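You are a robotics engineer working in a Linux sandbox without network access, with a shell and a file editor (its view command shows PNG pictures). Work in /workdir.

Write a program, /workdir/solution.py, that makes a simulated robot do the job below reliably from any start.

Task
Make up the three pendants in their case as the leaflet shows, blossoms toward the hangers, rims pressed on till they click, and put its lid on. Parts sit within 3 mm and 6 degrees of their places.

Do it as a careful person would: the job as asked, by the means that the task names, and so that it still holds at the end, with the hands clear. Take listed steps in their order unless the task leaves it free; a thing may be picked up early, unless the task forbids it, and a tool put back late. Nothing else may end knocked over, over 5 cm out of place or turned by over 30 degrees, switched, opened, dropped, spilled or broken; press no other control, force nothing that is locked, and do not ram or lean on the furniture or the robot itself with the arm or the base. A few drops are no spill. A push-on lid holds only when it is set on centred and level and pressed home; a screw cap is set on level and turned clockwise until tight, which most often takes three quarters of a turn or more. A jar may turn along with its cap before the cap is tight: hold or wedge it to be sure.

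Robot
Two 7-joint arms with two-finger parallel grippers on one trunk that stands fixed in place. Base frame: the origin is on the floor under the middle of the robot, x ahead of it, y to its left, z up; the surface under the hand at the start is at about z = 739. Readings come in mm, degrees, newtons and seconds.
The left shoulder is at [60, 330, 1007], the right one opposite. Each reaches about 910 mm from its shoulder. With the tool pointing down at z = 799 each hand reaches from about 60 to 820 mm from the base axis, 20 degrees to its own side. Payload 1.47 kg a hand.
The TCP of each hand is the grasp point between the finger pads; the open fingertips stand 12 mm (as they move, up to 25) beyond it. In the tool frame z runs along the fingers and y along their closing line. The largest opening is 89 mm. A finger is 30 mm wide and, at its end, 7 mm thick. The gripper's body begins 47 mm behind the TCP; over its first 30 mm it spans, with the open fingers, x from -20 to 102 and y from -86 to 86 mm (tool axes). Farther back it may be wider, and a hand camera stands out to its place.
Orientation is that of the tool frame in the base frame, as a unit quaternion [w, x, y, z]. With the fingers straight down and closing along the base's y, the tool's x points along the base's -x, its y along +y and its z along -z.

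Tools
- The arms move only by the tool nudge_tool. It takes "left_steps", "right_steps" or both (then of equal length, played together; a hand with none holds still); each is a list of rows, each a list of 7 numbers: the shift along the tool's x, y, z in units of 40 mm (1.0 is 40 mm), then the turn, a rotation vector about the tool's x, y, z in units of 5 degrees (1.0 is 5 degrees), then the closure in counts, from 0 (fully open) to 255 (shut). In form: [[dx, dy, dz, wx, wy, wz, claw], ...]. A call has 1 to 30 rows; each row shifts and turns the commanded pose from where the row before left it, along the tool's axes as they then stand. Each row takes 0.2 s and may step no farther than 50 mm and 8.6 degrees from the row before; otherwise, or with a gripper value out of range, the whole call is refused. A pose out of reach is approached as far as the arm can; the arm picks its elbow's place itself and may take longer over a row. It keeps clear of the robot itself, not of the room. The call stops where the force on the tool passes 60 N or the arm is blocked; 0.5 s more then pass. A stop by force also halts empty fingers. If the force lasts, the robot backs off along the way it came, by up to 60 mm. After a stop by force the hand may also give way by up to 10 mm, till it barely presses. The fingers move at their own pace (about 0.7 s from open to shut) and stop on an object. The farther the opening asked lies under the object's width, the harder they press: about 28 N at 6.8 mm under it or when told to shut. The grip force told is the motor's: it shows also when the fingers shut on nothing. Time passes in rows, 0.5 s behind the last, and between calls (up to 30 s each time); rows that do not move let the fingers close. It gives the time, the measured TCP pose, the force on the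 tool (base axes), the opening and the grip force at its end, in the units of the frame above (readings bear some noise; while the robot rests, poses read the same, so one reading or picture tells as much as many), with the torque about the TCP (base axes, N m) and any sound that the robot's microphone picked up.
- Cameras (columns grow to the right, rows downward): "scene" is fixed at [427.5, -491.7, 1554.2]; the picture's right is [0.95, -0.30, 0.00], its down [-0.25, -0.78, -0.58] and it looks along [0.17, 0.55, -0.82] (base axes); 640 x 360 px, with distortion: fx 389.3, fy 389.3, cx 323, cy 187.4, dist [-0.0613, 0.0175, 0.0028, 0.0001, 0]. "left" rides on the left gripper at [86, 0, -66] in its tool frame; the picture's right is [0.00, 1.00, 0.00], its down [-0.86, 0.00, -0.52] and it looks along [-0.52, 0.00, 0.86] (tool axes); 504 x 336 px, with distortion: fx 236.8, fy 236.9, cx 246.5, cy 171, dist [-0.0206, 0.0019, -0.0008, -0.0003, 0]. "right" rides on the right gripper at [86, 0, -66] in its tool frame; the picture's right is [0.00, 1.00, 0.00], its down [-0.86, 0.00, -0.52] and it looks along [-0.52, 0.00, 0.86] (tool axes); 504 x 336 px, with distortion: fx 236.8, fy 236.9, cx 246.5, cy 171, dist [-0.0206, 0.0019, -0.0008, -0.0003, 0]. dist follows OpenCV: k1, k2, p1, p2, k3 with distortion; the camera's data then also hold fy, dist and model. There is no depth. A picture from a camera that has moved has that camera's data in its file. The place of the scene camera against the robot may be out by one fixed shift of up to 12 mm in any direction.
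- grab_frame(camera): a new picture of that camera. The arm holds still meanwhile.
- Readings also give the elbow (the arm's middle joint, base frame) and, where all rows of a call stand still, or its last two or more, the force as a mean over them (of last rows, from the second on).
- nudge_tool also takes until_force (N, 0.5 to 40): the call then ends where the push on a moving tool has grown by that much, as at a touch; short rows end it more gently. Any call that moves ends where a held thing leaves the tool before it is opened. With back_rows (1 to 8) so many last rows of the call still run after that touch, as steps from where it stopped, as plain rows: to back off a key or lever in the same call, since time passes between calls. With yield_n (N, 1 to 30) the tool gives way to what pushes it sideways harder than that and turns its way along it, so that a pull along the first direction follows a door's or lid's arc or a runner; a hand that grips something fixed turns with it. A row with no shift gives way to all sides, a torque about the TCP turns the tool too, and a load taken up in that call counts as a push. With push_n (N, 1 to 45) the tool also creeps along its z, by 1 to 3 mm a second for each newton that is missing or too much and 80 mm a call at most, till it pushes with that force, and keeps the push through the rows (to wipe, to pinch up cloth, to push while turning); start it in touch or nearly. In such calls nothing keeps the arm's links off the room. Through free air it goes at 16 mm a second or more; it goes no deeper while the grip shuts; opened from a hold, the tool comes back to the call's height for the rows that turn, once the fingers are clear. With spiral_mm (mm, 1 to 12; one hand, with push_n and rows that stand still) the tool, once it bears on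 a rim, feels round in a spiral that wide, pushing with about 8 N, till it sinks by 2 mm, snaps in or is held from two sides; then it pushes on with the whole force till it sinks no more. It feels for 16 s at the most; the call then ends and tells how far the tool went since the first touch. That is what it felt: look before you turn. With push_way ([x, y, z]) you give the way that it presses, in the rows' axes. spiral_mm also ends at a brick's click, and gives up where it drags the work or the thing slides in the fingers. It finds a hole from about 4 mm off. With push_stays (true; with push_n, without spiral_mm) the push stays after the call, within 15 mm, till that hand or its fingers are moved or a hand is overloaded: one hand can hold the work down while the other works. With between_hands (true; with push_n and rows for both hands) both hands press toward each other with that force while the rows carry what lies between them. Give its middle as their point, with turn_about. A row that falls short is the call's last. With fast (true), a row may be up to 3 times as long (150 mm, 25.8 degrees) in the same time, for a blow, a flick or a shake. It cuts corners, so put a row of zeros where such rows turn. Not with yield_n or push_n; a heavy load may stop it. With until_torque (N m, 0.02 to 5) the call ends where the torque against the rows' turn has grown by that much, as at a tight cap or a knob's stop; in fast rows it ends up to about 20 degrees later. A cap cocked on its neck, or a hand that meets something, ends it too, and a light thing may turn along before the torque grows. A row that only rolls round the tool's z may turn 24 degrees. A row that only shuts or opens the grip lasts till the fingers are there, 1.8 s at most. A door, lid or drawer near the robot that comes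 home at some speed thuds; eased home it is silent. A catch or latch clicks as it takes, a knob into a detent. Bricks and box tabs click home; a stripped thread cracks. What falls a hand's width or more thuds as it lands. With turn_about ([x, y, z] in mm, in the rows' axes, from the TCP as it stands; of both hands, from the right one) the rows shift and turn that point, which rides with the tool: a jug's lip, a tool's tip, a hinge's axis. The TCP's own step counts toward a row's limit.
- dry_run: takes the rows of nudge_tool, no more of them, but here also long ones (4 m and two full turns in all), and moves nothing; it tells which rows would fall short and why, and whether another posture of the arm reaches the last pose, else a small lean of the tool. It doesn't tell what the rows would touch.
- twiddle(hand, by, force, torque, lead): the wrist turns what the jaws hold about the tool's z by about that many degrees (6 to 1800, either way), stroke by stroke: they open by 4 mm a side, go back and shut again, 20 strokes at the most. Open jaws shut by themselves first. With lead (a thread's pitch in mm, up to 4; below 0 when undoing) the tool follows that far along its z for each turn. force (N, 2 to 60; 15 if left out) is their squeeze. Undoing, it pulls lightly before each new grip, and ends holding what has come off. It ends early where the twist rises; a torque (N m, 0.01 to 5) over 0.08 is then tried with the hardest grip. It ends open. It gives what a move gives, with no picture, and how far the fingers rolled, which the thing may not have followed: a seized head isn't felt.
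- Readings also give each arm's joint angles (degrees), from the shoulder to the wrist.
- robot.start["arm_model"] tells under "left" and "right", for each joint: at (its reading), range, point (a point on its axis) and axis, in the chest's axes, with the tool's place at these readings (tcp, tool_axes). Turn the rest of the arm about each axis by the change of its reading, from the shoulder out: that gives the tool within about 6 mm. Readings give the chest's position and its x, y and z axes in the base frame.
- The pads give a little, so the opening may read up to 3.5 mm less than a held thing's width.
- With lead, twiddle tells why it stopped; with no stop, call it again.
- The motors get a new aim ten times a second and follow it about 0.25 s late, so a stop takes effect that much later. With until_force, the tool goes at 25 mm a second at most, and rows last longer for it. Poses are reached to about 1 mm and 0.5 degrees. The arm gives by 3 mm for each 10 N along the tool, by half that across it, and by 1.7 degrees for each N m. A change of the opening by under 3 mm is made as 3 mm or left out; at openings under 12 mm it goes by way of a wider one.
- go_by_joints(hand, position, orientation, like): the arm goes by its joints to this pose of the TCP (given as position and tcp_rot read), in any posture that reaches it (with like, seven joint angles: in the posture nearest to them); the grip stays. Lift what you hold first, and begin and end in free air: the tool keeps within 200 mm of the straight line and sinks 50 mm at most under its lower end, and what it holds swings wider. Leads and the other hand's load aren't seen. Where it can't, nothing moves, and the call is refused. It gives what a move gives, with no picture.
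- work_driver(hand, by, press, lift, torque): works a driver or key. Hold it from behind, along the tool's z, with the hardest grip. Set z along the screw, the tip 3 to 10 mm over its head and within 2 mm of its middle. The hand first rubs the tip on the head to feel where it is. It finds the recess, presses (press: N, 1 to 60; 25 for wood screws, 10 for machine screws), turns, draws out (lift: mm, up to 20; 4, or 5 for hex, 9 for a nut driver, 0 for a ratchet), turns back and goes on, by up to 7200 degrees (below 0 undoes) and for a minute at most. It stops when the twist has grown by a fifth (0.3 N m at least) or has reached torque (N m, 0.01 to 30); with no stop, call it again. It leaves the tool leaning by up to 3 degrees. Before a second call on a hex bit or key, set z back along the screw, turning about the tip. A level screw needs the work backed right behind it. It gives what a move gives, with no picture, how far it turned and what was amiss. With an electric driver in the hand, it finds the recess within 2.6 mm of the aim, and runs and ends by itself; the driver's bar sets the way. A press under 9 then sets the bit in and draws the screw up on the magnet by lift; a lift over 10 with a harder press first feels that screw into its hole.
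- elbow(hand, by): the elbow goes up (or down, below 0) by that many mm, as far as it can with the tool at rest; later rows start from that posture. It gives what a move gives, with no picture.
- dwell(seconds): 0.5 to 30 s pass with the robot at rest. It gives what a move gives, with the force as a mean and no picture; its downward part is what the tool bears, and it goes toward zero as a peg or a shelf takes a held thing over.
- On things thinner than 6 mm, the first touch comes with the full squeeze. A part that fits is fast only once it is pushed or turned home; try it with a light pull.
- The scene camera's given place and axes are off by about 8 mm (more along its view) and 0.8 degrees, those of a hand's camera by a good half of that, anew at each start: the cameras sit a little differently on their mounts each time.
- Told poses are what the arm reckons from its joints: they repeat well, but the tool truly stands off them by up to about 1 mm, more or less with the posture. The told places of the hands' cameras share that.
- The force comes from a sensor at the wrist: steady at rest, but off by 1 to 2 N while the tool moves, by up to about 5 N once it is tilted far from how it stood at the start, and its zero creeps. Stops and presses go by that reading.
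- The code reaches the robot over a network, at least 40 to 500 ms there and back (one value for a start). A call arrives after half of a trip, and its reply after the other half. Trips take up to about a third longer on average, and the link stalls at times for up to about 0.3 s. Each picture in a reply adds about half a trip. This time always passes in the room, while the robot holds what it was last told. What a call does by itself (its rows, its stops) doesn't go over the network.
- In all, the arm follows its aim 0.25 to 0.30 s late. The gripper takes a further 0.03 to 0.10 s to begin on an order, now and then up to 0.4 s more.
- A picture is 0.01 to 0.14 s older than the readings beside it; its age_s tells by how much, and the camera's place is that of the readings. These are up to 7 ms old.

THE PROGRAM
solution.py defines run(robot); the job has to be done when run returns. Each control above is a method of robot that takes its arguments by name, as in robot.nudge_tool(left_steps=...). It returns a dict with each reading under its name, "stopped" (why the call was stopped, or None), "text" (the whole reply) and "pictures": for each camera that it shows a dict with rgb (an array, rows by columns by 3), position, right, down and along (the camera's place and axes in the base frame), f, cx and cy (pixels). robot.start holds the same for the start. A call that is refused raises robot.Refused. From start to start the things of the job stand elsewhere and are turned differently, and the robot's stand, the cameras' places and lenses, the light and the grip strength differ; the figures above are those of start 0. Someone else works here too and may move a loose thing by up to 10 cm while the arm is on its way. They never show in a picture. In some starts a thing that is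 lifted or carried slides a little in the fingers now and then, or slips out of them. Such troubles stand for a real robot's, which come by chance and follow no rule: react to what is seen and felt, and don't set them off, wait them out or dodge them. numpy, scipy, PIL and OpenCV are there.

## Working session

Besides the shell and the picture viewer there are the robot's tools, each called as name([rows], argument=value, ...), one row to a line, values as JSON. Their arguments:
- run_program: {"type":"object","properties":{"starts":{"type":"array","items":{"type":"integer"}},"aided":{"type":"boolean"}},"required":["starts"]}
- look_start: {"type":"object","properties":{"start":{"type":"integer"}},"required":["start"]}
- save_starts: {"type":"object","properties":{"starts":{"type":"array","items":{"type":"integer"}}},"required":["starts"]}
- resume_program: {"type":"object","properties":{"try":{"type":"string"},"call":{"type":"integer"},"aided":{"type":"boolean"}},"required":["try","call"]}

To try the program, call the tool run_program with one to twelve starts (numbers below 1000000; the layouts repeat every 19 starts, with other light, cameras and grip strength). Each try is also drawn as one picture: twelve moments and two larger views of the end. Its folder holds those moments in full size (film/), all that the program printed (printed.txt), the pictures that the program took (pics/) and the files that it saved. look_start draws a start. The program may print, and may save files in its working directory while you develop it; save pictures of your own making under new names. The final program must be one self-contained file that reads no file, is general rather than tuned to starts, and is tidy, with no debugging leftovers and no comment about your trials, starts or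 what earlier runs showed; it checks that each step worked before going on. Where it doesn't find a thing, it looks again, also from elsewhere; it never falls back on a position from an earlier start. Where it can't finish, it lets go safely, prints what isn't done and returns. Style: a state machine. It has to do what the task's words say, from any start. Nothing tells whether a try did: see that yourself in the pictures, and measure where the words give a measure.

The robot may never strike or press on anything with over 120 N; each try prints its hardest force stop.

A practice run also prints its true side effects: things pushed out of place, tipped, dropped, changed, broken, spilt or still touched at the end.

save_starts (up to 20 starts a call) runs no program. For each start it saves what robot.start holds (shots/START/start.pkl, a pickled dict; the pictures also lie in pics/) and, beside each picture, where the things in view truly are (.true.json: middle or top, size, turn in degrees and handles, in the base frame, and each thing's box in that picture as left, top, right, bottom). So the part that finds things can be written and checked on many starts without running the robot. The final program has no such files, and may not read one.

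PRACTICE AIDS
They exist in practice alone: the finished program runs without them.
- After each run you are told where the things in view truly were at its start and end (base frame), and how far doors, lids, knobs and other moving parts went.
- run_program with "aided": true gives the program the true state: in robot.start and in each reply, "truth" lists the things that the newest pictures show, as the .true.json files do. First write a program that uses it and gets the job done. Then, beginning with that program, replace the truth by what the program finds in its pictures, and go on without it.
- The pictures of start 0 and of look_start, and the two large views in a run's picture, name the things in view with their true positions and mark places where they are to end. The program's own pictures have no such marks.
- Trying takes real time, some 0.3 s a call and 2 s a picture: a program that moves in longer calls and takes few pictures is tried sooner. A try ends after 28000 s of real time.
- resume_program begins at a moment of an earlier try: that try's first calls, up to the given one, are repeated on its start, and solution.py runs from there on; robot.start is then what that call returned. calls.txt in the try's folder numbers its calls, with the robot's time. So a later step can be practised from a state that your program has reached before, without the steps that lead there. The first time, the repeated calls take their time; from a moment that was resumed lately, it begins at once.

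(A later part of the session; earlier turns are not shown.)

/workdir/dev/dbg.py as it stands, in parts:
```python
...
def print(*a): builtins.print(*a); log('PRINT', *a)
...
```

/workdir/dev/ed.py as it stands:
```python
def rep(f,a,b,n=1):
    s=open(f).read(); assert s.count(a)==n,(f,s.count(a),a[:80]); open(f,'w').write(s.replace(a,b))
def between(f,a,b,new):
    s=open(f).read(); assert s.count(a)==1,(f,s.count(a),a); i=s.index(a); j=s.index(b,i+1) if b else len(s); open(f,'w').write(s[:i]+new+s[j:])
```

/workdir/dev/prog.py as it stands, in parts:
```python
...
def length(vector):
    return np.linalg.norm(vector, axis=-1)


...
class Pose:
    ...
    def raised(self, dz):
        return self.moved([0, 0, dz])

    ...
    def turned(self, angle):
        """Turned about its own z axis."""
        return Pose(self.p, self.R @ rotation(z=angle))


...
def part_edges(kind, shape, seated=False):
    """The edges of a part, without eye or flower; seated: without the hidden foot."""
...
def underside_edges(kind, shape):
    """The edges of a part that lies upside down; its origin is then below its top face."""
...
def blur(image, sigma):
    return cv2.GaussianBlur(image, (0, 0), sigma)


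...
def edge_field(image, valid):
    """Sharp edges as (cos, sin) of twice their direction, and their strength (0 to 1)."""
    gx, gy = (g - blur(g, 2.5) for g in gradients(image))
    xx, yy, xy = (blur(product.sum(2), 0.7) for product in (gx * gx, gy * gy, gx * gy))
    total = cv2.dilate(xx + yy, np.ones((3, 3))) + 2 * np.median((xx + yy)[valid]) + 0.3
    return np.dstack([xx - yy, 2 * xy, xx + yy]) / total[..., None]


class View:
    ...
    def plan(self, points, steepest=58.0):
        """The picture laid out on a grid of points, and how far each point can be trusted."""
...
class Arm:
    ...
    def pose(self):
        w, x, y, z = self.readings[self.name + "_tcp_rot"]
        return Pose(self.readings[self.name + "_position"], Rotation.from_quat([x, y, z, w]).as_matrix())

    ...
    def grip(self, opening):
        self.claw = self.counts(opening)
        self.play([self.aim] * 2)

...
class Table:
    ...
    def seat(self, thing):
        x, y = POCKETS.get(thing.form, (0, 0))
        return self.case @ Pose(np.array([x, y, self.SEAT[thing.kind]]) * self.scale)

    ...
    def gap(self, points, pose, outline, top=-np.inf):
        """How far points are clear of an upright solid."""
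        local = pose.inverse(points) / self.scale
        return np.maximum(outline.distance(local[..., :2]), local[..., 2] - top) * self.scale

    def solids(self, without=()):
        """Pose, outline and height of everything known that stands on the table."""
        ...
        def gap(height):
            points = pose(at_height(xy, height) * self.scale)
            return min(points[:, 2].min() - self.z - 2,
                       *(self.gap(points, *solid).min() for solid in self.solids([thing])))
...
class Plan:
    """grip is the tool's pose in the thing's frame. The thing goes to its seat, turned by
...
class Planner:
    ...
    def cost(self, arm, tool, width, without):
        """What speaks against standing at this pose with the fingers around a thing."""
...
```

```bash
cd /workdir/dev; cat p3.py
```

```text
# ----------------------------------------------------------------- the table

@dataclass(eq=False)
class Thing:
    """A part or the lid. pose is None while it is not known where it lies;
    last is where the fingers had it, or went for it, last."""
    kind: str
    form: str = ""
    pose: Pose = None
    last: Pose = None
    overturned: bool = False
    tries: int = 0
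    home: bool = False
    done: bool = False

    def __str__(self):
        return f"{self.form} {self.kind}".strip()

    @property
    def outline(self):
        return LID if self.kind == "lid" else SHAPES[self.form].grown(BORDER[self.kind])

    @property
    def handle(self):
        """The outline that the fingers take."""
        return KNOB if self.kind == "lid" else self.outline

    @property
    def top(self):
        return {"lid": LID_TOP, "glass": WALL_TOP["glass"] + DOME_RISE}.get(self.kind, 8.6)

    @property
    def wall_bottom(self):
        """An overturned glass rests on its dome."""
        return DOME_RISE if self.overturned and self.kind == "glass" else 0.0

    @property
    def period(self):
        """The turn after which its outline is the same again; 0 if it always is."""
        return SYMMETRY.get(self.form, 180)

    @property
    def has_heading(self):
        """Whether one can see how it is turned."""
        return self.form != "round" or self.kind == "setting" or self.kind == "glass" and not self.overturned

    def edges(self, seated=False, marks=True):
        """Its edge model; without marks, it is the same after a turn by the period."""
        if self.kind == "lid":
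            return lid_edges(not seated)
        shape = SHAPES[self.form]
        rows = [underside_edges(self.kind, shape) if self.overturned else part_edges(self.kind, shape, seated)]
        if marks and self.kind == "setting":
            rows.append(eye_edges(shape, self.overturned))
        elif marks and str(self) == "round glass" and not self.overturned:
            rows.append(rose_edges())
        return np.vstack(rows)


class Table:
    """What is known of the table and the things on it."""
    SEAT = {"setting": FELT_TOP, "glass": FELT_TOP + SETTING_FLOOR, "rim": FELT_TOP + 4.4,
            "lid": PLINTH_TOP + 0.6}

    def __init__(self, z):
        self.z, self.scale, self.case, self.clutter = z, 1.0, None, None
        self.lid = Thing("lid")
        self.parts = [Thing(kind, form) for kind in ("setting", "glass", "rim") for form in SHAPES]
        self.things = self.parts + [self.lid]

    def part(self, kind, form):
        return next(part for part in self.parts if (part.kind, part.form) == (kind, form))

    def seat(self, thing):
        x, y = POCKETS.get(thing.form, (0, 0))
        return self.case @ Pose(np.array([x, y, self.SEAT[thing.kind]]) * self.scale)

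    def edges(self, thing, seated=False, marks=True):
        return scaled(thing.edges(seated, marks), self.scale)

    def body(self, thing, pose):
        """Points whose hull encloses the thing."""
        return pose(thing.outline.grown(0.5).prism(0, thing.top) * self.scale)

    def placed_bodies(self):
        return [self.body(part, self.seat(part)) for part in self.parts if part.done]

    def gap(self, points, pose, outline, top=-np.inf):
        """How far points are clear of an upright solid."""
        local = pose.inverse(points) / self.scale
        return np.maximum(outline.distance(local[..., :2]), local[..., 2] - top) * self.scale

    def solids(self, without=()):
        """Pose, outline and height of everything known that stands on the table."""
        def eye(setting):
            return Pose([0, (setting.outline.b + EYE_OFFSET) * self.scale, 0])
        found = []
        if "case" not in without:
            found += [(self.case, PLINTH, PLINTH_TOP), (self.case, FELT, FELT_TOP)]
            for setting in self.parts[:3]:
                found += [(self.seat(setting), SHAPES[setting.form].grown(MAT_BORDER), FENCE_TOP),
                          (self.seat(setting) @ eye(setting), EYE_HOLE, PIN_TOP)]
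        for thing in self.things:
            pose = self.seat(thing) if thing.done else thing.pose
            if pose and thing not in without and not (thing.done and "case" in without):
                found.append((pose, thing.outline, thing.top))
                if thing.kind == "lid":
                    found.append((pose, KNOB.grown(4), KNOB_TOP))
                elif thing.kind == "setting":
                    found.append((pose @ eye(thing), EYE, EYE_TOP))
        return found

    def room(self, places, without=()):
        """How far places on the table are from the nearest known thing."""
        return np.min([self.gap(places, pose, outline, np.inf) for pose, outline, _ in self.solids(without)], 0)

    def on_table(self, pose):
        return Pose.level([*pose.p[:2], self.z], pose.yaw)

    def lies_flat(self, pose):
        return pose.tilt < 5 and pose.p[2] < self.z + 2.5

    def in_seat(self, thing, pose):
        """For what is known to be home, it is enough to be seen near its seat."""
        off = self.seat(thing).inverse @ pose
        any_way = thing.kind in ("rim", "lid") or str(thing) == "round glass"  # that one is turned later
        turn = wrap(off.yaw, thing.period or 1e-6) if any_way else off.yaw
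        errors = [length(off.p[:2]), -off.p[2], off.p[2], abs(turn), off.tilt]
        limits = np.array([2.5, 2.0, {"setting": 2.0, "rim": 3.2}.get(thing.kind, 2.7), 5.0, 4.5])
        return (errors < limits * (1.6 if thing.home else 1)).all()

    def settled(self, thing, pose):
        """The pose, with height and tilt made exact if the thing lies on the table or down in its seat."""
        seat = self.seat(thing)
        if self.in_seat(thing, pose.turned(seat.yaw - pose.yaw)):
            return self.on_table(pose).at_z(seat.p[2])
        return self.on_table(pose) if self.lies_flat(pose) else pose

    def crowding(self, points, without=()):
        """A cost for points that come near a known thing, and more if they enter it."""
        gaps = np.array([self.gap(points, *solid).min() for solid in self.solids(without)])
        return (np.maximum(7 - gaps, 0) ** 2 / 4 + 20 * np.maximum(1 - gaps, 0)).sum()

    def hazard(self, points):
        """A cost for points that pass low over unknown things."""
        gaps = self.clutter.query(points[points[:, 2] < self.z + 108, :2])[0]
        return 12 * (1 - gaps.min(initial=16) / 16)

    def note_clutter(self, cells):
        cells = at_height(cells, self.z)
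        self.clutter = cKDTree(cells[self.room(cells) > 22, :2])

    def nearest_views(self, views, point, count=3):
        seeing = [view for view in views if view.plan(point[None, None], 60.0)[1][0, 0] > 0]
        return sorted(seeing, key=lambda view: length(view.camera.p - point))[:count]

    def read_marks(self, thing, pose, views):
        """How well the flower, eye, beads or groove show that this face of a part has, and the pose
        turned to suit. A face without a mark gets what the other face's mark has to beat."""
        shape, turn = SHAPES.get(thing.form), 0
        if thing.kind == "setting":
            edges = scaled(eye_edges(shape, thing.overturned), self.scale)
            score, turn = read_eye(edges, pose, views, thing.period)
        elif thing.kind == "glass" and not thing.overturned:
            score, turn = read_flower(shape, pose, self.scale, views, thing.period)
        elif thing.kind == "rim" and thing.overturned:
            score = agreement(scaled(groove_edges(shape), self.scale), pose, views)[0]
        elif thing.kind == "rim":
            beads = pose(bead_points(shape) * self.scale)[None]
            score = np.mean([lookup(view.specks, view.project(beads)) for view in views])
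        else:
            score = 0.15
        return score, pose.turned(turn)

    def locate(self, thing, pose, views, radius, slack, seated=False):
        """Search for a thing near a pose and fit it; slack is as for fit."""
        edges, turn = self.edges(thing, seated), slack[3] * thing.has_heading
        step = 0.5 if thing is self.lid else 2.0
        _, pose = search(edges, pose, views, radius, 0.7, np.arange(-turn, turn + 0.1, step))
        return fit(edges, pose, views, (*slack[:3], turn), (1.5, 1, 1))

    def find_rose(self, pose, views):
        """The round glass, however it is turned, by its flower alone."""
        edges = scaled(rose_edges(), self.scale)
        _, pose = search(edges, pose, views, 2.1, 0.7, range(0, 360, 2))
        return fit(edges, pose, views, (1, 0.5, 0, 3), (1.5, 1, 1))

    def identify(self, place, views, radius):
        """For each part, how well it explains what lies at a place, and its pose if so."""
        parts = [replace(part, overturned=False) for part in self.parts]
        found, shown = [], {"setting": 0.0, "glass": 0.0}
        for part in parts:
            edges = self.edges(part, marks=False)
            _, pose = search(edges, Pose(place), views, radius, 0.8, np.arange(0, part.period or 1, 8))
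            score, pose = fit(edges, pose, views, (3, 0.3, 0, 10 if part.period else 0), (1.5, 1, 1))
            found.append((score, pose))
        for kind in shown:
            i = max((i for i, part in enumerate(parts) if part.kind == kind), key=lambda i: found[i][0])
            shown[kind], pose = self.read_marks(parts[i], found[i][1], views)
            found[i] = found[i][0], pose
        flower, eye = np.clip(shown["glass"] / 0.4, 0, 1), np.clip(shown["setting"] / 0.15 - 0.8, 0, 1)
        trust = {"glass": 0.3 + 0.7 * flower, "setting": (0.8 + 0.3 * eye) * (1 - 0.5 * flower),
                 "rim": (1.2 - 0.4 * eye) * (1 - 0.5 * flower)}
        return [(score * trust[part.kind], pose) for part, (score, pose) in zip(parts, found)]

    def can_lie(self, thing, pose):
        """Whether a thing could lie at this pose: on something, and not inside of it."""
        rings = (0, -6, -12) if thing.kind in ("setting", "glass") else (0, -2)
        xy = np.vstack([thing.outline.grown(d).sample(3.0)[0] for d in rings])

        def gap(height):
            points = pose(at_height(xy, height) * self.scale)
            return min(points[:, 2].min() - self.z - 2,
                       *(self.gap(points, *solid).min() for solid in self.solids([thing])))
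        return gap(0.0) < 3.5 and gap(5.0 + thing.wall_bottom) > -1.5

    def read_face(self, thing, rough, views, flat):
        """Fit a thing with either face up. Gives a score, the pose and whether it lies upside down."""
        is_lid, readings = thing is self.lid, []
        give = (0.3, 0) if flat else (3, 10)
        for overturned in [False] if is_lid else [False, True]:
            face = replace(thing, overturned=overturned)
            pose = self.on_table(rough) if flat else rough @ Pose([0, 0, -face.wall_bottom])
            _, pose = fit(self.edges(face, is_lid, False), pose, views, (3, *give, 10 * bool(face.period)))
            readings.append((*self.read_marks(face, pose, views), face))
        mark, pose, face = best(readings)
        score, pose = fit(self.edges(face, is_lid), pose, views, (1, *give, 5 * face.has_heading), (1.5, 1))
        likely = 0.87 if face.overturned else 0.5 + mark if face.kind == "rim" else 1
        score *= credit(pose.R) * likely * (1.1 if flat else 1)
        return score * self.can_lie(face, pose), pose, face.overturned

    def hunt(self, thing, around, views, random):
        """Search for a thing in any attitude around a pose; gives what read_face gives."""
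        edges = self.edges(replace(thing, overturned=False), thing is self.lid, False)
        beads = bead_points(SHAPES[thing.form]) * self.scale if thing.kind == "rim" else np.empty((0, 3))
        poses = roam(edges, beads, self.on_table(around), views, 80, 38, random)
        return best([self.read_face(thing, pose, views, False) for pose in poses]
                    + [self.read_face(thing, pose, views, True) for pose in poses if pose.p[2] < self.z + 8])

    def find_case(self, views):
        """Tells whether the case was found in a survey's views."""
        found = [(0.0, None)]
        for pose in TableMap(views, self.z).cases():
            outline = pose(FELT.prism(FELT_TOP, FELT_TOP))[None]
            seeing = sorted(views, key=lambda view: -view.plan(outline, 62.0)[1].sum())[:2]
            for turn in (0, 180):
                fits = [sight_case(pose.turned(turn), view, 40) for view in seeing]
                found.append((np.mean([score for score, _ in fits]), best(fits)[1]))
        score, pose = best(found)
        if score > 0.35:
            self.case = self.on_table(pose)
        return score > 0.35

    def find_things(self, views):
        """Find the lid and the parts that lie on the bare table in a survey's views."""
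        chart, found = TableMap(views, self.z), [(0.25, None)]
        for pose in filter(None, chart.lids() + [self.lid.pose and self.on_table(self.lid.pose)]):
            near = self.nearest_views(views, pose.p)
            if near and length(pose.p - self.case.p) > 60:
                edges = self.edges(self.lid)
                _, pose = search(edges, pose, near, 12, 1.5, np.arange(-5, 5.1, 1))
                found.append(fit(edges, pose, near, (5, 0.5, 0, 3)))
        self.lid.pose = best(found)[1]
        loose, readings = [i for i, part in enumerate(self.parts) if not part.done], []
        places = [place for place in chart.rings() if self.gap(place, self.case, PLINTH, np.inf) > 8]
        for place in places[:len(loose) + 6 if loose else 0]:
            near = self.nearest_views(views, place)
            if near:
                readings.append(self.identify(place, near, 6.4))
        for i in loose:
            self.parts[i].pose = None
        scores = np.array([[reading[i][0] for i in loose] for reading in readings])
        for row, column in zip(*linear_sum_assignment(-scores.reshape(len(readings), len(loose)))):
            part = self.parts[loose[column]]
            if scores[row, column] > (0.45 if part.last else 0.25):
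                part.pose = readings[row][loose[column]][1]
        self.note_clutter(chart.clutter())
        for part in self.parts:
            if part.pose and part.last and not part.done:  # it may have fallen on its other face
                part.pose, part.last = None, part.pose


# ------------------------------------------------------------------ planning

@dataclass
class Plan:
    """grip is the tool's pose in the thing's frame. The thing goes to its seat, turned by
    turn, or, if spot is given, first to that pose on the table, or is turned over there."""
    arm: Arm
    grip: Pose
    width: float
    turn: float = 0.0
    spot: Pose = None
    turn_over: bool = False


class Planner:
    """Chooses the arm and the grip."""
    SPARE_OPENING = 9.0
    LOW_PITCH = 60
    PITCHES = (0, -10, 10, -18, 18, 25, 32, 39, 45)

    def __init__(self, table, arms):
        self.table, self.arms = table, arms

    def floor(self, thing, grip):
        """How high over the thing's underside the open fingers come to rest."""
        over_eye = thing.kind == "setting" and abs(wrap(grip.yaw, 180)) < 60
        return (LID_TOP if thing.kind == "lid" else EYE_TOP * over_eye) * self.table.scale

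    def grips(self, thing, pitches, heights, any_side):
        """Ways to hold a thing: a cost, the tool's pose in its frame, and the width between the pads.

        heights: how far over its underside the fingers' lowest corner may stand.
        """
        across = thing.kind == "setting" or thing.form == "oval"
        step = 90 if across or thing.form == "square" else 15
        for yaw in range(90, 450, 180 if across and not any_side else step):
            width = thing.handle.width(yaw + 90) * self.table.scale
            eye_hidden = str(thing) == "round setting" and yaw == 90 and not any_side
            price = 30 * eye_hidden + 4 * across * (abs(wrap(yaw, 180)) < 70)
            for pitch in pitches:
                grip = Pose.tool([0, 0, 0], yaw, pitch)
                edge = np.interp(abs(pitch), [0, 10, 25, 45], [0, 6, 11.5, 15])
                middle = grip([-np.sign(pitch) * edge, 0, fingertip(width)])
                grip = grip.moved(at_height(-middle[:2], -lowest_tip(grip, width)))
                lowest = self.floor(thing, grip) + (2.5 if thing.kind == "lid" else 0.6)
                for height in {max(height, lowest) for height in heights}:
                    yield price + abs(pitch) / 8 + (height - lowest) ** 2 / 2 * any_side, grip.raised(height), width

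    def cost(self, arm, tool, width, without):
        """What speaks against standing at this pose with the fingers around a thing."""
        overreach, roll = max(arm.overreach(tool), arm.overreach(tool.raised(50))), abs(arm.roll(tool))
        if overreach > 0 or roll > 160:
            return np.inf
        points = tool(hand_points(width + self.SPARE_OPENING))
        heights = points[:, 2] - self.table.z
        low = 5 * max(20 - heights[48:].min(), 0) + 30 * max(-0.5 - heights.min(), 0)
        points = np.r_[points, tool(hand_points(width)[:48:6])]
        return (max(overreach + 30, 0) / 10 + roll / 100 + max(roll - 120, 0) / 8 + low + tool.tilt / 20
                + self.table.crowding(points, without) + self.table.hazard(points))

    def picks(self, thing, pose, grips):
        """The plans for taking a thing at this pose, with their costs, cheapest first."""
        found = [(price + self.cost(arm, pose @ grip, width, [thing]), Plan(arm, grip, width))
                 for price, grip, width in grips for arm in self.arms]
        return sorted((entry for entry in found if entry[0] < np.inf), key=lambda entry: entry[0])

    def righting(self, thing, pose):
        """The cheapest way to turn a part over where it lies.

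        The arm needs it well out and straight ahead of the hand; a setting's eye has to swing upward.
        """
        found = [(-np.inf, None)]
        for _, grip, width in self.grips(thing, [self.LOW_PITCH], [0.8], thing.kind != "setting"):
            first = pose @ grip
            second = Pose.tool(pose.p + [0, 0, 19], first.yaw, self.LOW_PITCH - 90) @ Pose([12, 0, -21])
            for arm in self.arms:
                aside = abs(wrap(first.yaw - arm.outward(pose.p)))
                far_out = length((pose.p - arm.shoulder)[:2]) > 500 + aside * 1.5
                if far_out and aside < 45 and (thing.kind != "setting" or grip.yaw > 0):
                    cost = aside / 10 + sum(self.cost(arm, tool, width, [thing]) for tool in (first, second))
                    found.append((-cost, Plan(arm, grip, width, spot=pose, turn_over=True)))
        score, plan = best(found)
        return -score, plan

    def direct(self, thing, pose):
        """The cheapest way from this pose straight to the seat, with its cost."""
        if thing.overturned:
            return self.righting(thing, pose)
        turns = range(0, 360, thing.period or 30) if thing.kind in ("rim", "lid") else [0]
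        grips = self.grips(thing, self.PITCHES if thing.kind == "lid" else [0], [FENCE_TOP + 0.2], False)
        seat, found = self.table.seat(thing), [(-np.inf, None)]
        for cost, plan in self.picks(thing, pose, grips):
            if cost < -best(found)[0]:
                found += [(-cost - self.cost(plan.arm, seat.turned(t) @ plan.grip, plan.width, [thing, "case"]),
                           Plan(plan.arm, plan.grip, plan.width, t)) for t in turns]
        score, plan = best(found)
        return -score, plan

    def free_spots(self, thing):
        """Places on the bare table, with nothing unknown between them and the case, and their costs."""
        table = self.table
        spots = at_height(grid(np.arange(380, 720, 25), np.arange(-300, 301, 25)), table.z).reshape(-1, 3)
        ways = np.linspace(table.case.p, spots, 20)[..., :2]
        room = np.minimum(table.room(spots, [thing]), table.clutter.query(ways)[0].min(0)) - thing.outline.a
        costs = np.maximum(45 - room, 0) / 4 + 3 * np.maximum(12 - room, 0) + length(spots - thing.pose.p) / 60
        return [(costs[i], spots[i]) for i in np.argsort(costs)[:100]]

    def fetch(self, thing):
        """The cheapest way to a spot on the table from which the thing can go on."""
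        heights = [0.8] if self.table.lies_flat(thing.pose) else [1.5, 3.3, 5.2]
        picks = self.picks(thing, thing.pose, self.grips(thing, self.PITCHES, heights, True))
        found = [(-np.inf, None)]
        for (cost, plan), (price, place) in product(picks[:1], self.free_spots(thing)):
            for roll in (0, -35, 35, -70, 70, -105, 105, -140, 140):
                spot = Pose.level(place, plan.arm.outward(place) + roll - plan.grip.yaw)
                total = cost + price
                if total + 3 < -best(found)[0]:
                    total += self.cost(plan.arm, spot @ plan.grip, plan.width, [thing])
                if total + 3 < -best(found)[0]:
                    total += min(self.direct(thing, spot)[0], 100 - abs(roll) / 10)
                    found.append((-total, Plan(plan.arm, plan.grip, plan.width, spot=spot)))
        score, plan = best(found)
        return -score, plan

    def choose(self, thing):
        """What does not lie flat and handy on the table is first put there."""
        cost, plan = self.direct(thing, thing.pose) if self.table.lies_flat(thing.pose) else (np.inf, None)
        if cost > 20:
            other_cost, other = self.fetch(thing)
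            if other_cost + 12 < cost:
                plan = other
        if plan is None:
            raise Setback(f"the {thing} is out of reach")
        return plan
```

```bash
cd /workdir/dev; cat p4.py
```

```text
# --------------------------------------------------------- the state machine

class State(enum.Enum):
    SURVEY = enum.auto()
    CALIBRATE = enum.auto()
    FIND = enum.auto()
    CHOOSE = enum.auto()
    LOOK = enum.auto()
    PICK = enum.auto()
    SET_DOWN = enum.auto()
    TURN_OVER = enum.auto()
    AIM = enum.auto()
    INSERT = enum.auto()
    PRESS = enum.auto()
    CHECK = enum.auto()
    ALIGN = enum.auto()
    RECOVER = enum.auto()
    HUNT = enum.auto()
    FINISH = enum.auto()
    END = enum.auto()


class Job:
    """Each state is a method of that name, which gives the next state or raises a Setback."""
    MOST_SETBACKS, MOST_ROUNDS = 24, 120
    LOOK_OPENING = 66.0
    ROUGH_TABLE_HEIGHT = 739.0
    # Views for the survey: the TCP's x, its y toward the arm's own side, and the pitch.
    SURVEY = ((370, 340, 15), (540, 340, 15), (710, 340, 24), (710, 110, 24), (540, 110, 15), (370, 110, 15))
    # Views for the calibration: wrist roll, pitch, and the case's middle in the tool frame.
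    CALIBRATION = ((0, 0, (20, 0, 130)), (0, 0, (10, 45, 72)), (0, 0, (10, -45, 72)),
                   (0, 28, (0, 0, 100)), (60, 0, (25, 0, 72)), (120, 0, (25, 0, 72)),
                   (120, -22, (10, 0, 80)), (-60, 20, (10, 0, 100)), (-120, 0, (25, 0, 72)),
                   (-120, -22, (10, 0, 80)))
    # How far over its seat a thing first meets what it goes into.
    ENTRY = {"setting": 4.0, "glass": 4.8, "rim": 4.2, "lid": 6.6}
    # How far over its seat a thing may stand in the fingers once it has gone in.
    PROUD = {"setting": 2.0, "glass": 3.2, "rim": 2.9, "lid": 2.4}

    def __init__(self, robot):
        self.robot, readings = robot, dict(robot.start)
        self.arms = [Arm(robot, name, readings) for name in ("left", "right")]
        self.table = Table(self.ROUGH_TABLE_HEIGHT)
        self.planner = Planner(self.table, self.arms)
        self.sightings = {arm: [] for arm in self.arms}
        self.calibrated = self.surveyed = self.rose_upright = False
        self.views, self.setbacks, self.random = [], [], np.random.default_rng(0)
        self.rounds = self.vain_hunts = 0
        self.thing = self.plan = self.held = self.goal = self.aligned_for = None

    def run(self):
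        state = State.SURVEY
        while state is not State.END:
            try:
                state = getattr(self, state.name.lower())()
            except (Setback, self.robot.Refused) as setback:
                print(f"{state.name.lower()}: {setback}")
                self.setbacks.append(setback)
                hopeless = state is State.FINISH or len(self.setbacks) > self.MOST_SETBACKS + 3
                state = State.END if hopeless else State.RECOVER
        undone = [str(thing) for thing in self.table.things if not thing.done]
        undone += [] if self.rose_upright else ["the round blossom toward its hanger"]
        print("Not done: " + ", ".join(undone) if undone else "The pendants are made up and the lid is on.")

    # ---- moves that several states use

    def park(self, arm):
        """Up, and out of the other arm's way. Where the joints find no way, go part of it straight."""
        place = np.array([330, 470 * arm.side, self.table.z + 240])
        goal = Pose.tool(place, arm.outward(place))
        arm.claw = arm.counts(self.LOOK_OPENING)
        if arm.pose.p[2] < self.table.z + 180:
            arm.move(arm.in_reach(arm.aim.at_z(self.table.z + 190)), leeway=60.0)
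        for _ in range(3):
            if length(arm.pose.p - place) < 20:
                return
            try:
                arm.swing(goal)
            except self.robot.Refused:
                way = arm.line(arm.aim, goal, 10.0)
                arm.move(arm.in_reach(way[len(way) // 2]), leeway=50.0)

    def take_turn(self, arm):
        for other in self.arms:
            if other is not arm or arm.contorted:
                self.park(other)
        self.arm = arm

    def take_nearest(self, place):
        self.take_turn(min(self.arms, key=lambda arm: length(arm.shoulder - place) - 60 * (arm is self.arm)))
        self.arm.claw = self.arm.counts(self.LOOK_OPENING)
        return self.arm

    def travel(self, goal):
        """Up, across and down again, no higher than what lies between demands."""
        table, arm, options = self.table, self.arm, []
        points = hand_points(arm.opening if self.held else max(arm.opening, self.LOOK_OPENING))
        if self.held:
            points = np.r_[points, table.body(self.thing, self.held)]
        footprint = cKDTree(np.r_[arm.aim(points), goal(points)][:, :2])
        for height in (20, 45, 60, 115, 160):
            ends = [arm.in_reach(pose.raised(max(table.z + height - pose(points)[:, 2].min(), 0)))
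                    for pose in (arm.aim, goal)]
            swept = np.vstack([pose(points) for pose in arm.line(*ends, 12.0)])
            risk = (table.crowding(swept, [self.thing] if self.held else [])
                    + table.hazard(swept[footprint.query(swept[:, :2])[0] > 20]))
            options.append((-risk - height / 40, ends))
        arm.move(*best(options)[1], goal, step=30.0 if self.held else 45.0, leeway=20.0)

    def lookout(self, tool, point, height):
        """A pose over tool, with the fingertips this high, from which the camera looks down on a point."""
        pose = tool.raised(height - lowest_tip(tool, self.LOOK_OPENING))
        off = at_height((point - pose([86, 0, -66]))[:2], 0)
        return self.arm.in_reach(pose.moved(off * max(1 - 52 / length(off), 0)))

    def look_from(self, *poses):
        self.arm.move(*map(self.arm.in_reach, poses), leeway=50.0)
        return self.arm.look()

    def look_twice(self, middle):
        return [self.look_from(middle @ Pose([0, side, 0])) for side in (-32, 32)]

    def refind_case(self, views, hidden_by=()):
        """Bring the case's pose up to date from close views; tells whether they show it."""
        table = self.table
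        edges, hidden = scaled(case_edges(), table.scale), table.placed_bodies() + list(hidden_by)
        found = []
        for radius, step, turns in ((0, 1.0, [0]), (10, 1.0, range(-5, 6)), (104, 1.6, [0])):
            _, pose = search(edges, table.case.at_z(table.z), views, radius, step, turns, hidden_by)
            score, pose = fit(edges, pose, views, (3, 0.5, 0, 2), hidden_by=hidden)
            found.append((score - 0.06 * len(found), pose))
        score, pose = best(found)
        if score > 0.27:
            table.case = pose
        return score > 0.27

    def refind_held(self, view):
        """Measure how the thing sits in the fingers: it slides down them more readily than sideways."""
        thing, table, expected, found = self.thing, self.table, view.tool @ self.held, []
        for slid in np.arange(0, 8, 1.5):
            score, pose = table.locate(thing, expected.raised(-slid), [view], 1.4, (1, 0.3, 0.5, 6),
                                       seated=thing is table.lid)
            found.append((score - 0.015 * slid - 0.04 * length((pose.p - expected.p)[:2]) ** 2, score, pose))
        _, score, pose = best(found)
        if score < 0.2:
            raise Setback(f"the {thing} does not sit right in the fingers")
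        self.held = view.tool.inverse @ pose

    def close_fingers(self, tool, tries):
        """At this pose. If they slide over the thing, try lower; if they catch what it lies in, higher."""
        arm, width = self.arm, self.plan.width
        for _ in range(tries):
            arm.move(tool)
            arm.grip(0)
            excess = arm.opening - width
            if abs(excess) < 2.5:
                return
            arm.grip(width + Planner.SPARE_OPENING)
            tool = tool.moved(self.thing.pose.R[:, 2] * np.sign(excess))
        raise Setback(f"the fingers did not close on the {self.thing}")

    def release(self):
        arm, self.held = self.arm, None
        arm.grip(arm.opening + 8)
        arm.lift(24)

    def is_home(self):
        """A rim is home once it was heard to click, the lid once it was felt to go right down."""
        for arm in self.arms:
            self.thing.home |= self.thing.kind == "rim" and "snap" in arm.heard
            arm.heard = ""
        return self.thing.home or self.thing.kind in ("setting", "glass")

    def accept(self):
        """The thing has been seen in its seat: it is done if it is home."""
        self.thing.last = Pose(self.thing.pose.p)
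        self.thing.done = self.is_home()
        return State.PRESS if self.thing.kind == "rim" and not self.thing.done else State.CHOOSE

    # ---- states

    def survey(self):
        """Pictures of the whole table, each time from slightly different places."""
        shift = at_height(self.random.uniform(-25, 25, 2), 0) * bool(self.setbacks)
        table, self.views = self.table, []
        for arm in self.arms:
            self.take_turn(arm)
            self.park(arm)
            arm.claw = arm.counts(0)
            for x, y, pitch in self.SURVEY:
                place = np.array([x, y * arm.side, table.z + 175]) + shift
                self.views.append(self.look_from(Pose.tool(place, 180, pitch)))
        if self.calibrated and self.refind_case(table.nearest_views(self.views, table.case.p)):
            return State.FIND
        if not table.find_case(self.views):
            raise Missing("the case was not found")
        return State.FIND if self.calibrated else State.CALIBRATE

    def calibrate(self):
        """See the case from all round with each camera; that also gives table height and scale."""
        table = self.table
        for arm in [arm for arm in self.arms[::-1] if not self.sightings[arm]]:
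            self.take_turn(arm)
            arm.claw = arm.counts(0)
            series, middle = [], table.case([0, 0, FELT_TOP])
            for roll, pitch, where in self.CALIBRATION:
                pose = Pose.tool(middle, arm.outward(middle) + roll * arm.side, pitch)
                pose = pose @ Pose(np.negative(where))
                view = self.look_from(*([] if series else [pose.at_z(table.z + 175)]), pose)
                score, pose = sight_case(table.case, view, 100)
                if score < 0.3 or length((pose.p - table.case.p)[:2]) > 28:
                    raise Missing("the case is not where it was")
                series.append((view, pose))
            self.sightings[arm] = series
        table.z, table.scale, error = calibrate(list(self.sightings.values()))
        if error > 1.0:
            self.sightings = {arm: [] for arm in self.arms}
            raise Missing("the views of the case disagree")
        self.calibrated = True
        view, _ = self.sightings[self.arm][-2]
        table.case = table.case.at_z(table.z)
        self.refind_case([view])
        return State.FIND

    def find(self):
        self.table.find_things(self.views)
        self.surveyed = True
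        return State.CHOOSE

    def choose(self):
        """First what has gone astray, then the next thing in the leaflet's order."""
        waiting = [thing for thing in self.table.things if not thing.done]
        self.rounds += 1
        if not waiting or len(self.setbacks) >= self.MOST_SETBACKS or self.rounds > self.MOST_ROUNDS:
            return State.FINISH
        if not self.surveyed:
            return State.SURVEY
        astray = [t for t in waiting if t.last and not (t.pose and self.table.lies_flat(t.pose))]
        ready = astray or [t for t in waiting if t.kind == waiting[0].kind and t.pose]
        if not ready:
            raise Missing(f"the {waiting[0]} was not found")
        self.thing = ready[len(self.setbacks) // 3 % len(ready)]
        if not self.thing.pose:
            return State.HUNT
        if str(self.thing) in ("round rim", "lid") and not astray and self.aligned_for is not self.thing:
            return State.ALIGN
        self.plan = self.planner.choose(self.thing)
        return State.LOOK

    def look(self):
        """A close look at the thing, from over its grip."""
        table, thing, plan = self.table, self.thing, self.plan
        self.take_turn(plan.arm)
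        self.arm.claw = self.arm.counts(self.LOOK_OPENING)
        top = table.body(thing, thing.pose)[:, 2].max()
        height = max(table.z + 55, top + (55 if thing is table.lid else 25))
        over = self.lookout(thing.pose @ plan.grip, thing.pose.p, height)
        if plan.turn_over:
            self.park(self.arm)
            with suppress(self.robot.Refused):
                self.arm.swing(over.at_z(table.z + 190))
        self.travel(over)
        view, expected = self.arm.look(), thing.pose
        if not table.lies_flat(expected):
            score, pose = table.locate(thing, expected, [view], 2.1, (1.5, 0, 0, 2), thing is table.lid)
        elif thing is table.lid or thing.overturned:
            score, pose = table.locate(thing, expected, [view], 6.3, (3, 0.3, 0, 4))
        else:
            readings = table.identify(expected.p, [view], 4.8)
            score, pose = readings[table.parts.index(thing)]
            rival, seen, its_pose = best((s, part, p) for part, (s, p) in zip(table.parts, readings)
                                         if part is thing or not part.last)
            if seen is not thing and rival > 0.3 and not thing.last:
                thing.pose, seen.pose = seen.pose, its_pose
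                return State.CHOOSE
            _, pose = table.locate(thing, pose, [view], 0.7, (1, 0.3, 0, 6))
        if score < (0.28 if table.lies_flat(expected) else 0.18):
            raise Setback(f"the {thing} is not where it was")
        if thing.kind in ("rim", "lid"):
            turn = (expected.inverse @ pose).yaw
            pose = pose.turned(wrap(turn, thing.period or 1e-6) - turn)
        thing.pose = pose
        return State.PICK if abs(wrap(pose.yaw - expected.yaw)) < 15 else State.CHOOSE

    def pick(self):
        """On the bare table the height is found by touch, elsewhere the pictures tell it."""
        table, thing, plan, arm = self.table, self.thing, self.plan, self.arm
        tool, opening = thing.pose @ plan.grip, plan.width + Planner.SPARE_OPENING
        up, thing.last, thing.home = thing.pose.R[:, 2], thing.pose, False
        spare = lowest_tip(plan.grip, opening) - self.planner.floor(thing, plan.grip)
        arm.claw = arm.counts(opening)
        over = tool.moved(up * ((KNOB_TOP - LID_TOP if thing is table.lid else thing.top) + 4.5 - spare))
        arm.move(over.at_z(max(arm.aim.p[2] - 15, over.p[2])), over, step=20.0)
        flat = table.lies_flat(thing.pose)
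        touched = arm.touch(tool.raised(-spare - 3.5) if flat else tool)
        error = (arm.pose.p - tool.p) @ up + spare * flat
        if error > 3.5:
            raise Setback(f"the fingers met something over the {thing}")
        self.close_fingers(tool.moved(up * (error if flat else (error + 1) * touched)), 1 if flat else 3)
        self.held = arm.pose.inverse @ thing.pose
        self.held = self.held.moved([0, -self.held.p[1], 0])
        arm.move(arm.aim.moved(up * 6), arm.aim.moved(up * 6).raised(14), step=8.0)
        if plan.spot:
            return State.TURN_OVER if plan.turn_over else State.SET_DOWN
        self.refind_held(arm.look())
        return State.AIM

    def set_down(self):
        """Leave the thing on the table, where it can be taken with a better grip."""
        table, thing, arm, tool = self.table, self.thing, self.arm, self.plan.spot @ self.held.inverse
        self.travel(tool.raised(20))
        arm.move(tool.raised(12), step=10.0)
        arm.touch(tool.raised(-4))
        thing.last = table.on_table(arm.pose @ self.held)
        thing.pose = thing.last if table.lies_flat(thing.pose) and not thing.overturned else None
        self.release()
        return State.CHOOSE

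    def turn_over(self):
        """Stand an overturned part on its edge, take it anew, and lay it down on its other face."""
        table, thing, plan, arm = self.table, self.thing, self.plan, self.arm
        hand, yaw = Pose(-self.held([0, 0, thing.top - 4])), arm.aim.yaw
        radius = thing.outline.width(plan.grip.yaw) * table.scale / 2
        pitches = Planner.LOW_PITCH - np.arange(0, 91, 6)

        def tool(height, pitch):
            return Pose.tool(thing.pose.p + [0, 0, height], yaw, pitch) @ hand
        arm.move(*[tool(radius + 10, pitch) for pitch in pitches])
        arm.touch(tool(radius - 4, pitches[-1]), 2.5)
        arm.grip(arm.opening + 6)
        arm.move(*[tool(radius + 2, pitch) for pitch in pitches[::-1]], tool(radius - 2, pitches[0]))
        arm.grip(0)
        if abs(arm.opening - plan.width) > 6:
            raise Slip(f"the {thing} did not stay on its edge")
        arm.move(*[tool(radius + 8, pitch) for pitch in pitches[:-2]])
        arm.touch(tool(0, pitches[-3]))
        thing.pose = None
        self.release()
        return State.CHOOSE

    def aim(self):
        """Carry the thing to beside its seat, and see both in one picture."""
        table, thing, arm = self.table, self.thing, self.arm
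        for _ in range(3):
            seat = table.seat(thing)
            tool = seat.turned(self.plan.turn) @ self.held.inverse
            hover = tool.raised(table.z + FELT_TOP + 32 - seat.p[2])
            off = at_height((seat.p - hover([86, 0, -66]))[:2], 0)
            if thing is table.lid:
                way = rotation(z=hover.yaw) @ [1, 0, 0]
                self.travel(arm.in_reach(hover.moved(way * 85)))
            else:
                self.travel(arm.in_reach(hover.moved(off * (1 - 40 / length(off)))))
            view = arm.look()
            self.refind_held(view)
            hidden = [table.body(thing, view.tool @ self.held)]
            if not self.refind_case([view], hidden):
                raise Missing("the case is not where it was")
            if length(table.seat(thing).p - seat.p) < 10:
                break
        self.goal = table.seat(thing)
        if thing.kind in ("glass", "rim"):
            setting = table.part("setting", thing.form)
            edges = table.edges(setting, seated=True)
            _, pose = fit(edges, table.seat(setting), [view], (1, 0.1, 0, 2), (1.5, 1, 1), hidden)
            if length(pose.p - table.seat(setting).p) < 2:
                self.goal = Pose(pose.at_z(self.goal.p[2]).p, (pose if thing.period else self.goal).R)
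        return State.INSERT

    def insert(self):
        """Lower the thing by feel; if it lands on an edge, feel round until it goes in.

        The lid can drag the case along that way, so at first it is rather taken anew.
        """
        thing, arm = self.thing, self.arm
        tool = self.goal.turned(self.plan.turn) @ self.held.inverse
        over = tool.raised(self.ENTRY[thing.kind] + 3)

        def is_down():
            return arm.pose.p[2] < tool.p[2] + self.PROUD[thing.kind]
        arm.move(over.at_z(arm.aim.p[2]), over.raised(4), over, step=15.0)
        arm.touch(tool.raised(-4))
        arm.press(8)
        went_in, thing.tries = is_down(), thing.tries + 1
        if not went_in and (thing.kind != "lid" or thing.tries > 1):
            arm.feel_round()
        if thing.kind == "lid":
            if not is_down():
                raise Setback("the lid did not go down")
            arm.press(15)
            thing.home = True
            self.table.case = self.table.case.moved(at_height((arm.pose.p - tool.p)[:2], 0))
        elif went_in and not self.is_home():
            arm.press(25)
        thing.last = self.goal
        self.release()
        return State.PRESS if went_in and not self.is_home() else State.CHECK

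    def press(self):
        """Press a rim home with both fingertips, the second time more briskly."""
        table, thing, arm = self.table, self.thing, self.arm
        yaw = arm.aim.yaw - wrap(arm.aim.yaw - table.case.yaw, 90) * bool(thing.period)
        opening = thing.outline.width(yaw - table.case.yaw + 90) * table.scale - 10
        tool = Pose.tool(thing.last([0, 0, thing.top * table.scale + fingertip(opening)]), yaw)
        for step in (2.0, 5.0):
            arm.claw = arm.counts(opening)
            arm.move(tool.raised(max(arm.aim.p[2] - tool.p[2], 10)), tool.raised(7), step=10.0)
            arm.touch(tool.raised(-4))
            arm.press(40, step)
            self.release()
            if self.is_home():
                return State.CHECK
        raise Setback(f"the {thing} did not click")

    def check(self):
        """See from two sides that the thing sits in its place."""
        table, thing, arm = self.table, self.thing, self.arm
        arm.claw = arm.counts(self.LOOK_OPENING)
        height = table.z + (95 if thing is table.lid else 62)
        views = self.look_twice(self.lookout(arm.aim, thing.last.p, height))
        if thing is not table.lid:
            self.refind_case(views, [table.body(thing, thing.last)])
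        seat = table.seat(thing).turned(self.plan.turn)
        score, thing.pose = table.locate(thing, seat, views, 2.8, (2, 2, 3, 8), seated=True)
        if score < 0.3 or not table.in_seat(thing, thing.pose):
            raise Setback(f"the {thing} does not seem to sit in its place")
        return self.accept()

    def align(self):
        """The round glass is free to turn, even under its rim: the shut fingers on its dome turn it back."""
        table, glass = self.table, self.table.part("glass", "round")
        arm = self.take_nearest(table.case.p)
        for roll in (0, 20, -20, 40, -40, 0):
            tool = Pose.tool(table.case.p, arm.outward(table.case.p) + roll)
            over = self.lookout(tool, table.seat(glass).p, table.z + 62)
            arm.claw = arm.counts(self.LOOK_OPENING)
            self.travel(over)
            views = self.look_twice(over)
            if not self.refind_case(views):
                raise Missing("the case is not where it was")
            score, pose = table.find_rose(table.seat(glass), views)
            turn = wrap(table.case.yaw - pose.yaw)
            self.rose_upright = score > 0.3 and abs(turn) < 1.8
            if self.rose_upright:
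                break
            if score > 0.3:
                tool = Pose(pose([0, 0, glass.top * table.scale + fingertip(0)]), tool.R)
                arm.grip(0)
                arm.move(tool.raised(20), tool.raised(7), step=15.0)
                arm.touch(tool.raised(-4))
                arm.twist(np.clip(turn, -60, 60))
                arm.lift(24)
        if not (self.rose_upright or table.part("rim", "round").done):
            glass.done = False
        self.aligned_for = self.thing if glass.done else None
        return State.CHOOSE

    def recover(self):
        """Get clear. What is still held goes back on the table, what is not has to be looked for."""
        arm, thing, setback = self.arm, self.thing, self.setbacks[-1]
        self.aligned_for = None
        if isinstance(setback, Missing) or not (thing and thing.last):
            self.surveyed = False
        if self.held:
            thing.last = arm.pose @ self.held
            if arm.opening > 8 and not isinstance(setback, Slip):
                if not self.plan.spot:
                    self.plan.spot = thing.pose
                    arm.lift(24)
                    return State.SET_DOWN
                arm.touch(arm.aim.raised(self.table.z - thing.last.p[2]))
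        if thing and not thing.done:
            thing.pose = None
        self.release()
        return State.CHOOSE

    def hunt(self):
        """Look from all round at the place where a thing was lost."""
        table, thing = self.table, self.thing
        around = thing.last.moved(at_height(self.random.uniform(-35, 35, 2), 0) * min(self.vain_hunts, 3))
        place = around.p
        arm, views = self.take_nearest(place), []
        tall = thing is table.lid or table.clutter.query(place[:2])[0] < 110
        for roll in np.array([-105, -35, 35, 105]) * np.copysign(1, -arm.roll(arm.aim)):
            tool = Pose.tool(place, arm.outward(place) + roll + self.random.uniform(-10, 10), 12)
            self.travel(self.lookout(tool, place, table.z + (110 if tall else 70)))
            views.append(arm.look())
        if table.gap(place, table.case, PLINTH, np.inf) < 30:
            self.refind_case(views)
        score, pose, overturned = table.hunt(thing, around, views, self.random)
        if score < (0.3 if self.vain_hunts else 0.38):
            self.vain_hunts += 1
            raise Missing(f"the {thing} is not where it was lost")
        self.vain_hunts = 0
        thing.pose, thing.overturned = table.settled(thing, pose), overturned
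        return self.accept() if table.in_seat(thing, pose) and not overturned else State.CHOOSE

    def finish(self):
        for arm in self.arms:
            self.park(arm)
        return State.END


def run(robot):
    Job(robot).run()
```

```bash
cd /workdir/dev; awk 'length>110 {print FILENAME": "FNR": "length": "$0}' p1.py p2.py p3.py p4.py; cat > unused.py <<'E'
import ast,sys,collections
src=open('prog.py').read(); t=ast.parse(src)
names=collections.Counter(); defs=[]
for n in ast.walk(t):
    if isinstance(n,ast.Name) and isinstance(n.ctx,ast.Load): names[n.id]+=1
    if isinstance(n,ast.Attribute) and isinstance(n.ctx,ast.Load): names[n.attr]+=1
for n in ast.walk(t):
    if isinstance(n,(ast.FunctionDef,ast.ClassDef)): defs.append(n.name)
    if isinstance(n,ast.Name) and isinstance(n.ctx,ast.Store): defs.append(n.id)
    if isinstance(n,ast.Attribute) and isinstance(n.ctx,ast.Store): defs.append(n.attr)
    if isinstance(n,ast.alias): defs.append(n.asname or n.name)
print(sorted({d for d in defs if not names[d]}))
# unused locals / args per function
for f in ast.walk(t):
    if isinstance(f,ast.FunctionDef):
        st={n.id for n in ast.walk(f) if isinstance(n,ast.Name) and isinstance(n.ctx,ast.Store)}|{a.arg for a in f.args.args}
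        ld={n.id for n in ast.walk(f) if isinstance(n,ast.Name) and isinstance(n.ctx,ast.Load)}
        u=st-ld-{'_','self'}
        if u: print(f.name,u)
E
python3 unused.py; cat mk.sh; cat verdict.py
```

```text
p3.py: 54: 111:         rows = [underside_edges(self.kind, shape) if self.overturned else part_edges(self.kind, shape, seated)]
p3.py: 117: 112:         return np.min([self.gap(places, pose, outline, np.inf) for pose, outline, _ in self.solids(without)], 0)
p3.py: 331: 116:                     yield price + abs(pitch) / 8 + (height - lowest) ** 2 / 2 * any_side, grip.raised(height), width
p3.py: 378: 112:                 found += [(-cost - self.cost(plan.arm, seat.turned(t) @ plan.grip, plan.width, [thing, "case"]),
p3.py: 389: 111:         costs = np.maximum(45 - room, 0) / 4 + 3 * np.maximum(12 - room, 0) + length(spots - thing.pose.p) / 60
['_', '__call__', '__init__', '__matmul__', '__str__', 'align', 'check', 'find', 'finish', 'insert', 'pick', 'recover', 'set_down', 'survey']
straight {'points'}
keep {'normals'}
free {'points'}
#!/bin/sh
cd /workdir/dev
cat p1.py p2.py p3.py p4.py > prog.py
if [ "$1" = final ]; then cp prog.py ../solution.py; else cat prog.py dbg.py $1 > ../solution.py; fi
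python -m py_compile prog.py && echo built
"""Summarise a run from the logs (aided runs) """
import sys,glob,re
for d in sorted(glob.glob('/workdir/runs/%s_start*'%sys.argv[1])):
    L=open(d+'/log.txt').read().split('\n')
    print(d.split('/')[-1],'|'.join(l[6:] for l in L if l.startswith('PRINT')))
    print('   ',' '.join(l.strip() for l in L if 'YAWS' in l),' rose:',[l.split()[2]+'/'+l.split()[7] for l in L if 'fit find_rose' in l],'feel',sum('spiral_mm' in l for l in L))
```

```bash
cd /workdir/dev; cat > t1.py <<'E'
from ed import rep
rep('p3.py','''        rows = [underside_edges(self.kind, shape) if self.overturned else part_edges(self.kind, shape, seated)]
''','''        rows = [underside_edges(self.kind, shape) if self.overturned
                else part_edges(self.kind, shape, seated)]
''')
rep('p3.py','''        return np.min([self.gap(places, pose, outline, np.inf) for pose, outline, _ in self.solids(without)], 0)
''','''        gaps = [self.gap(places, pose, outline, np.inf) for pose, outline, _ in self.solids(without)]
        return np.min(gaps, 0)
''')
rep('p3.py','''                    yield price + abs(pitch) / 8 + (height - lowest) ** 2 / 2 * any_side, grip.raised(height), width
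''','''                    shallow = (height - lowest) ** 2 / 2 * any_side
                    yield price + abs(pitch) / 8 + shallow, grip.raised(height), width
''')
rep('p3.py','''                found += [(-cost - self.cost(plan.arm, seat.turned(t) @ plan.grip, plan.width, [thing, "case"]),
                           Plan(plan.arm, plan.grip, plan.width, t)) for t in turns]
''','''                for turn in turns:
                    placing = self.cost(plan.arm, seat.turned(turn) @ plan.grip, plan.width, [thing, "case"])
                    found.append((-cost - placing, replace(plan, turn=turn)))
''')
rep('p3.py','''        costs = np.maximum(45 - room, 0) / 4 + 3 * np.maximum(12 - room, 0) + length(spots - thing.pose.p) / 60
''','''        costs = np.maximum(45 - room, 0) / 4 + 3 * np.maximum(12 - room, 0)
        costs += length(spots - thing.pose.p) / 60
''')
rep('p1.py','''    xx, yy, xy = (blur(product.sum(2), 0.7) for product in (gx * gx, gy * gy, gx * gy))''','''    xx, yy, xy = (blur(term.sum(2), 0.7) for term in (gx * gx, gy * gy, gx * gy))''')
E
python3 t1.py; ./mk.sh final; cmp prog.py ../solution.py && awk 'length>110' ../solution.py | wc -l; grep -nE "open\(|pickle|truth|dbg|np\.load|imwrite|save" ../solution.py; cp ../solution.py final_v1.py
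```

```text
built
0
```

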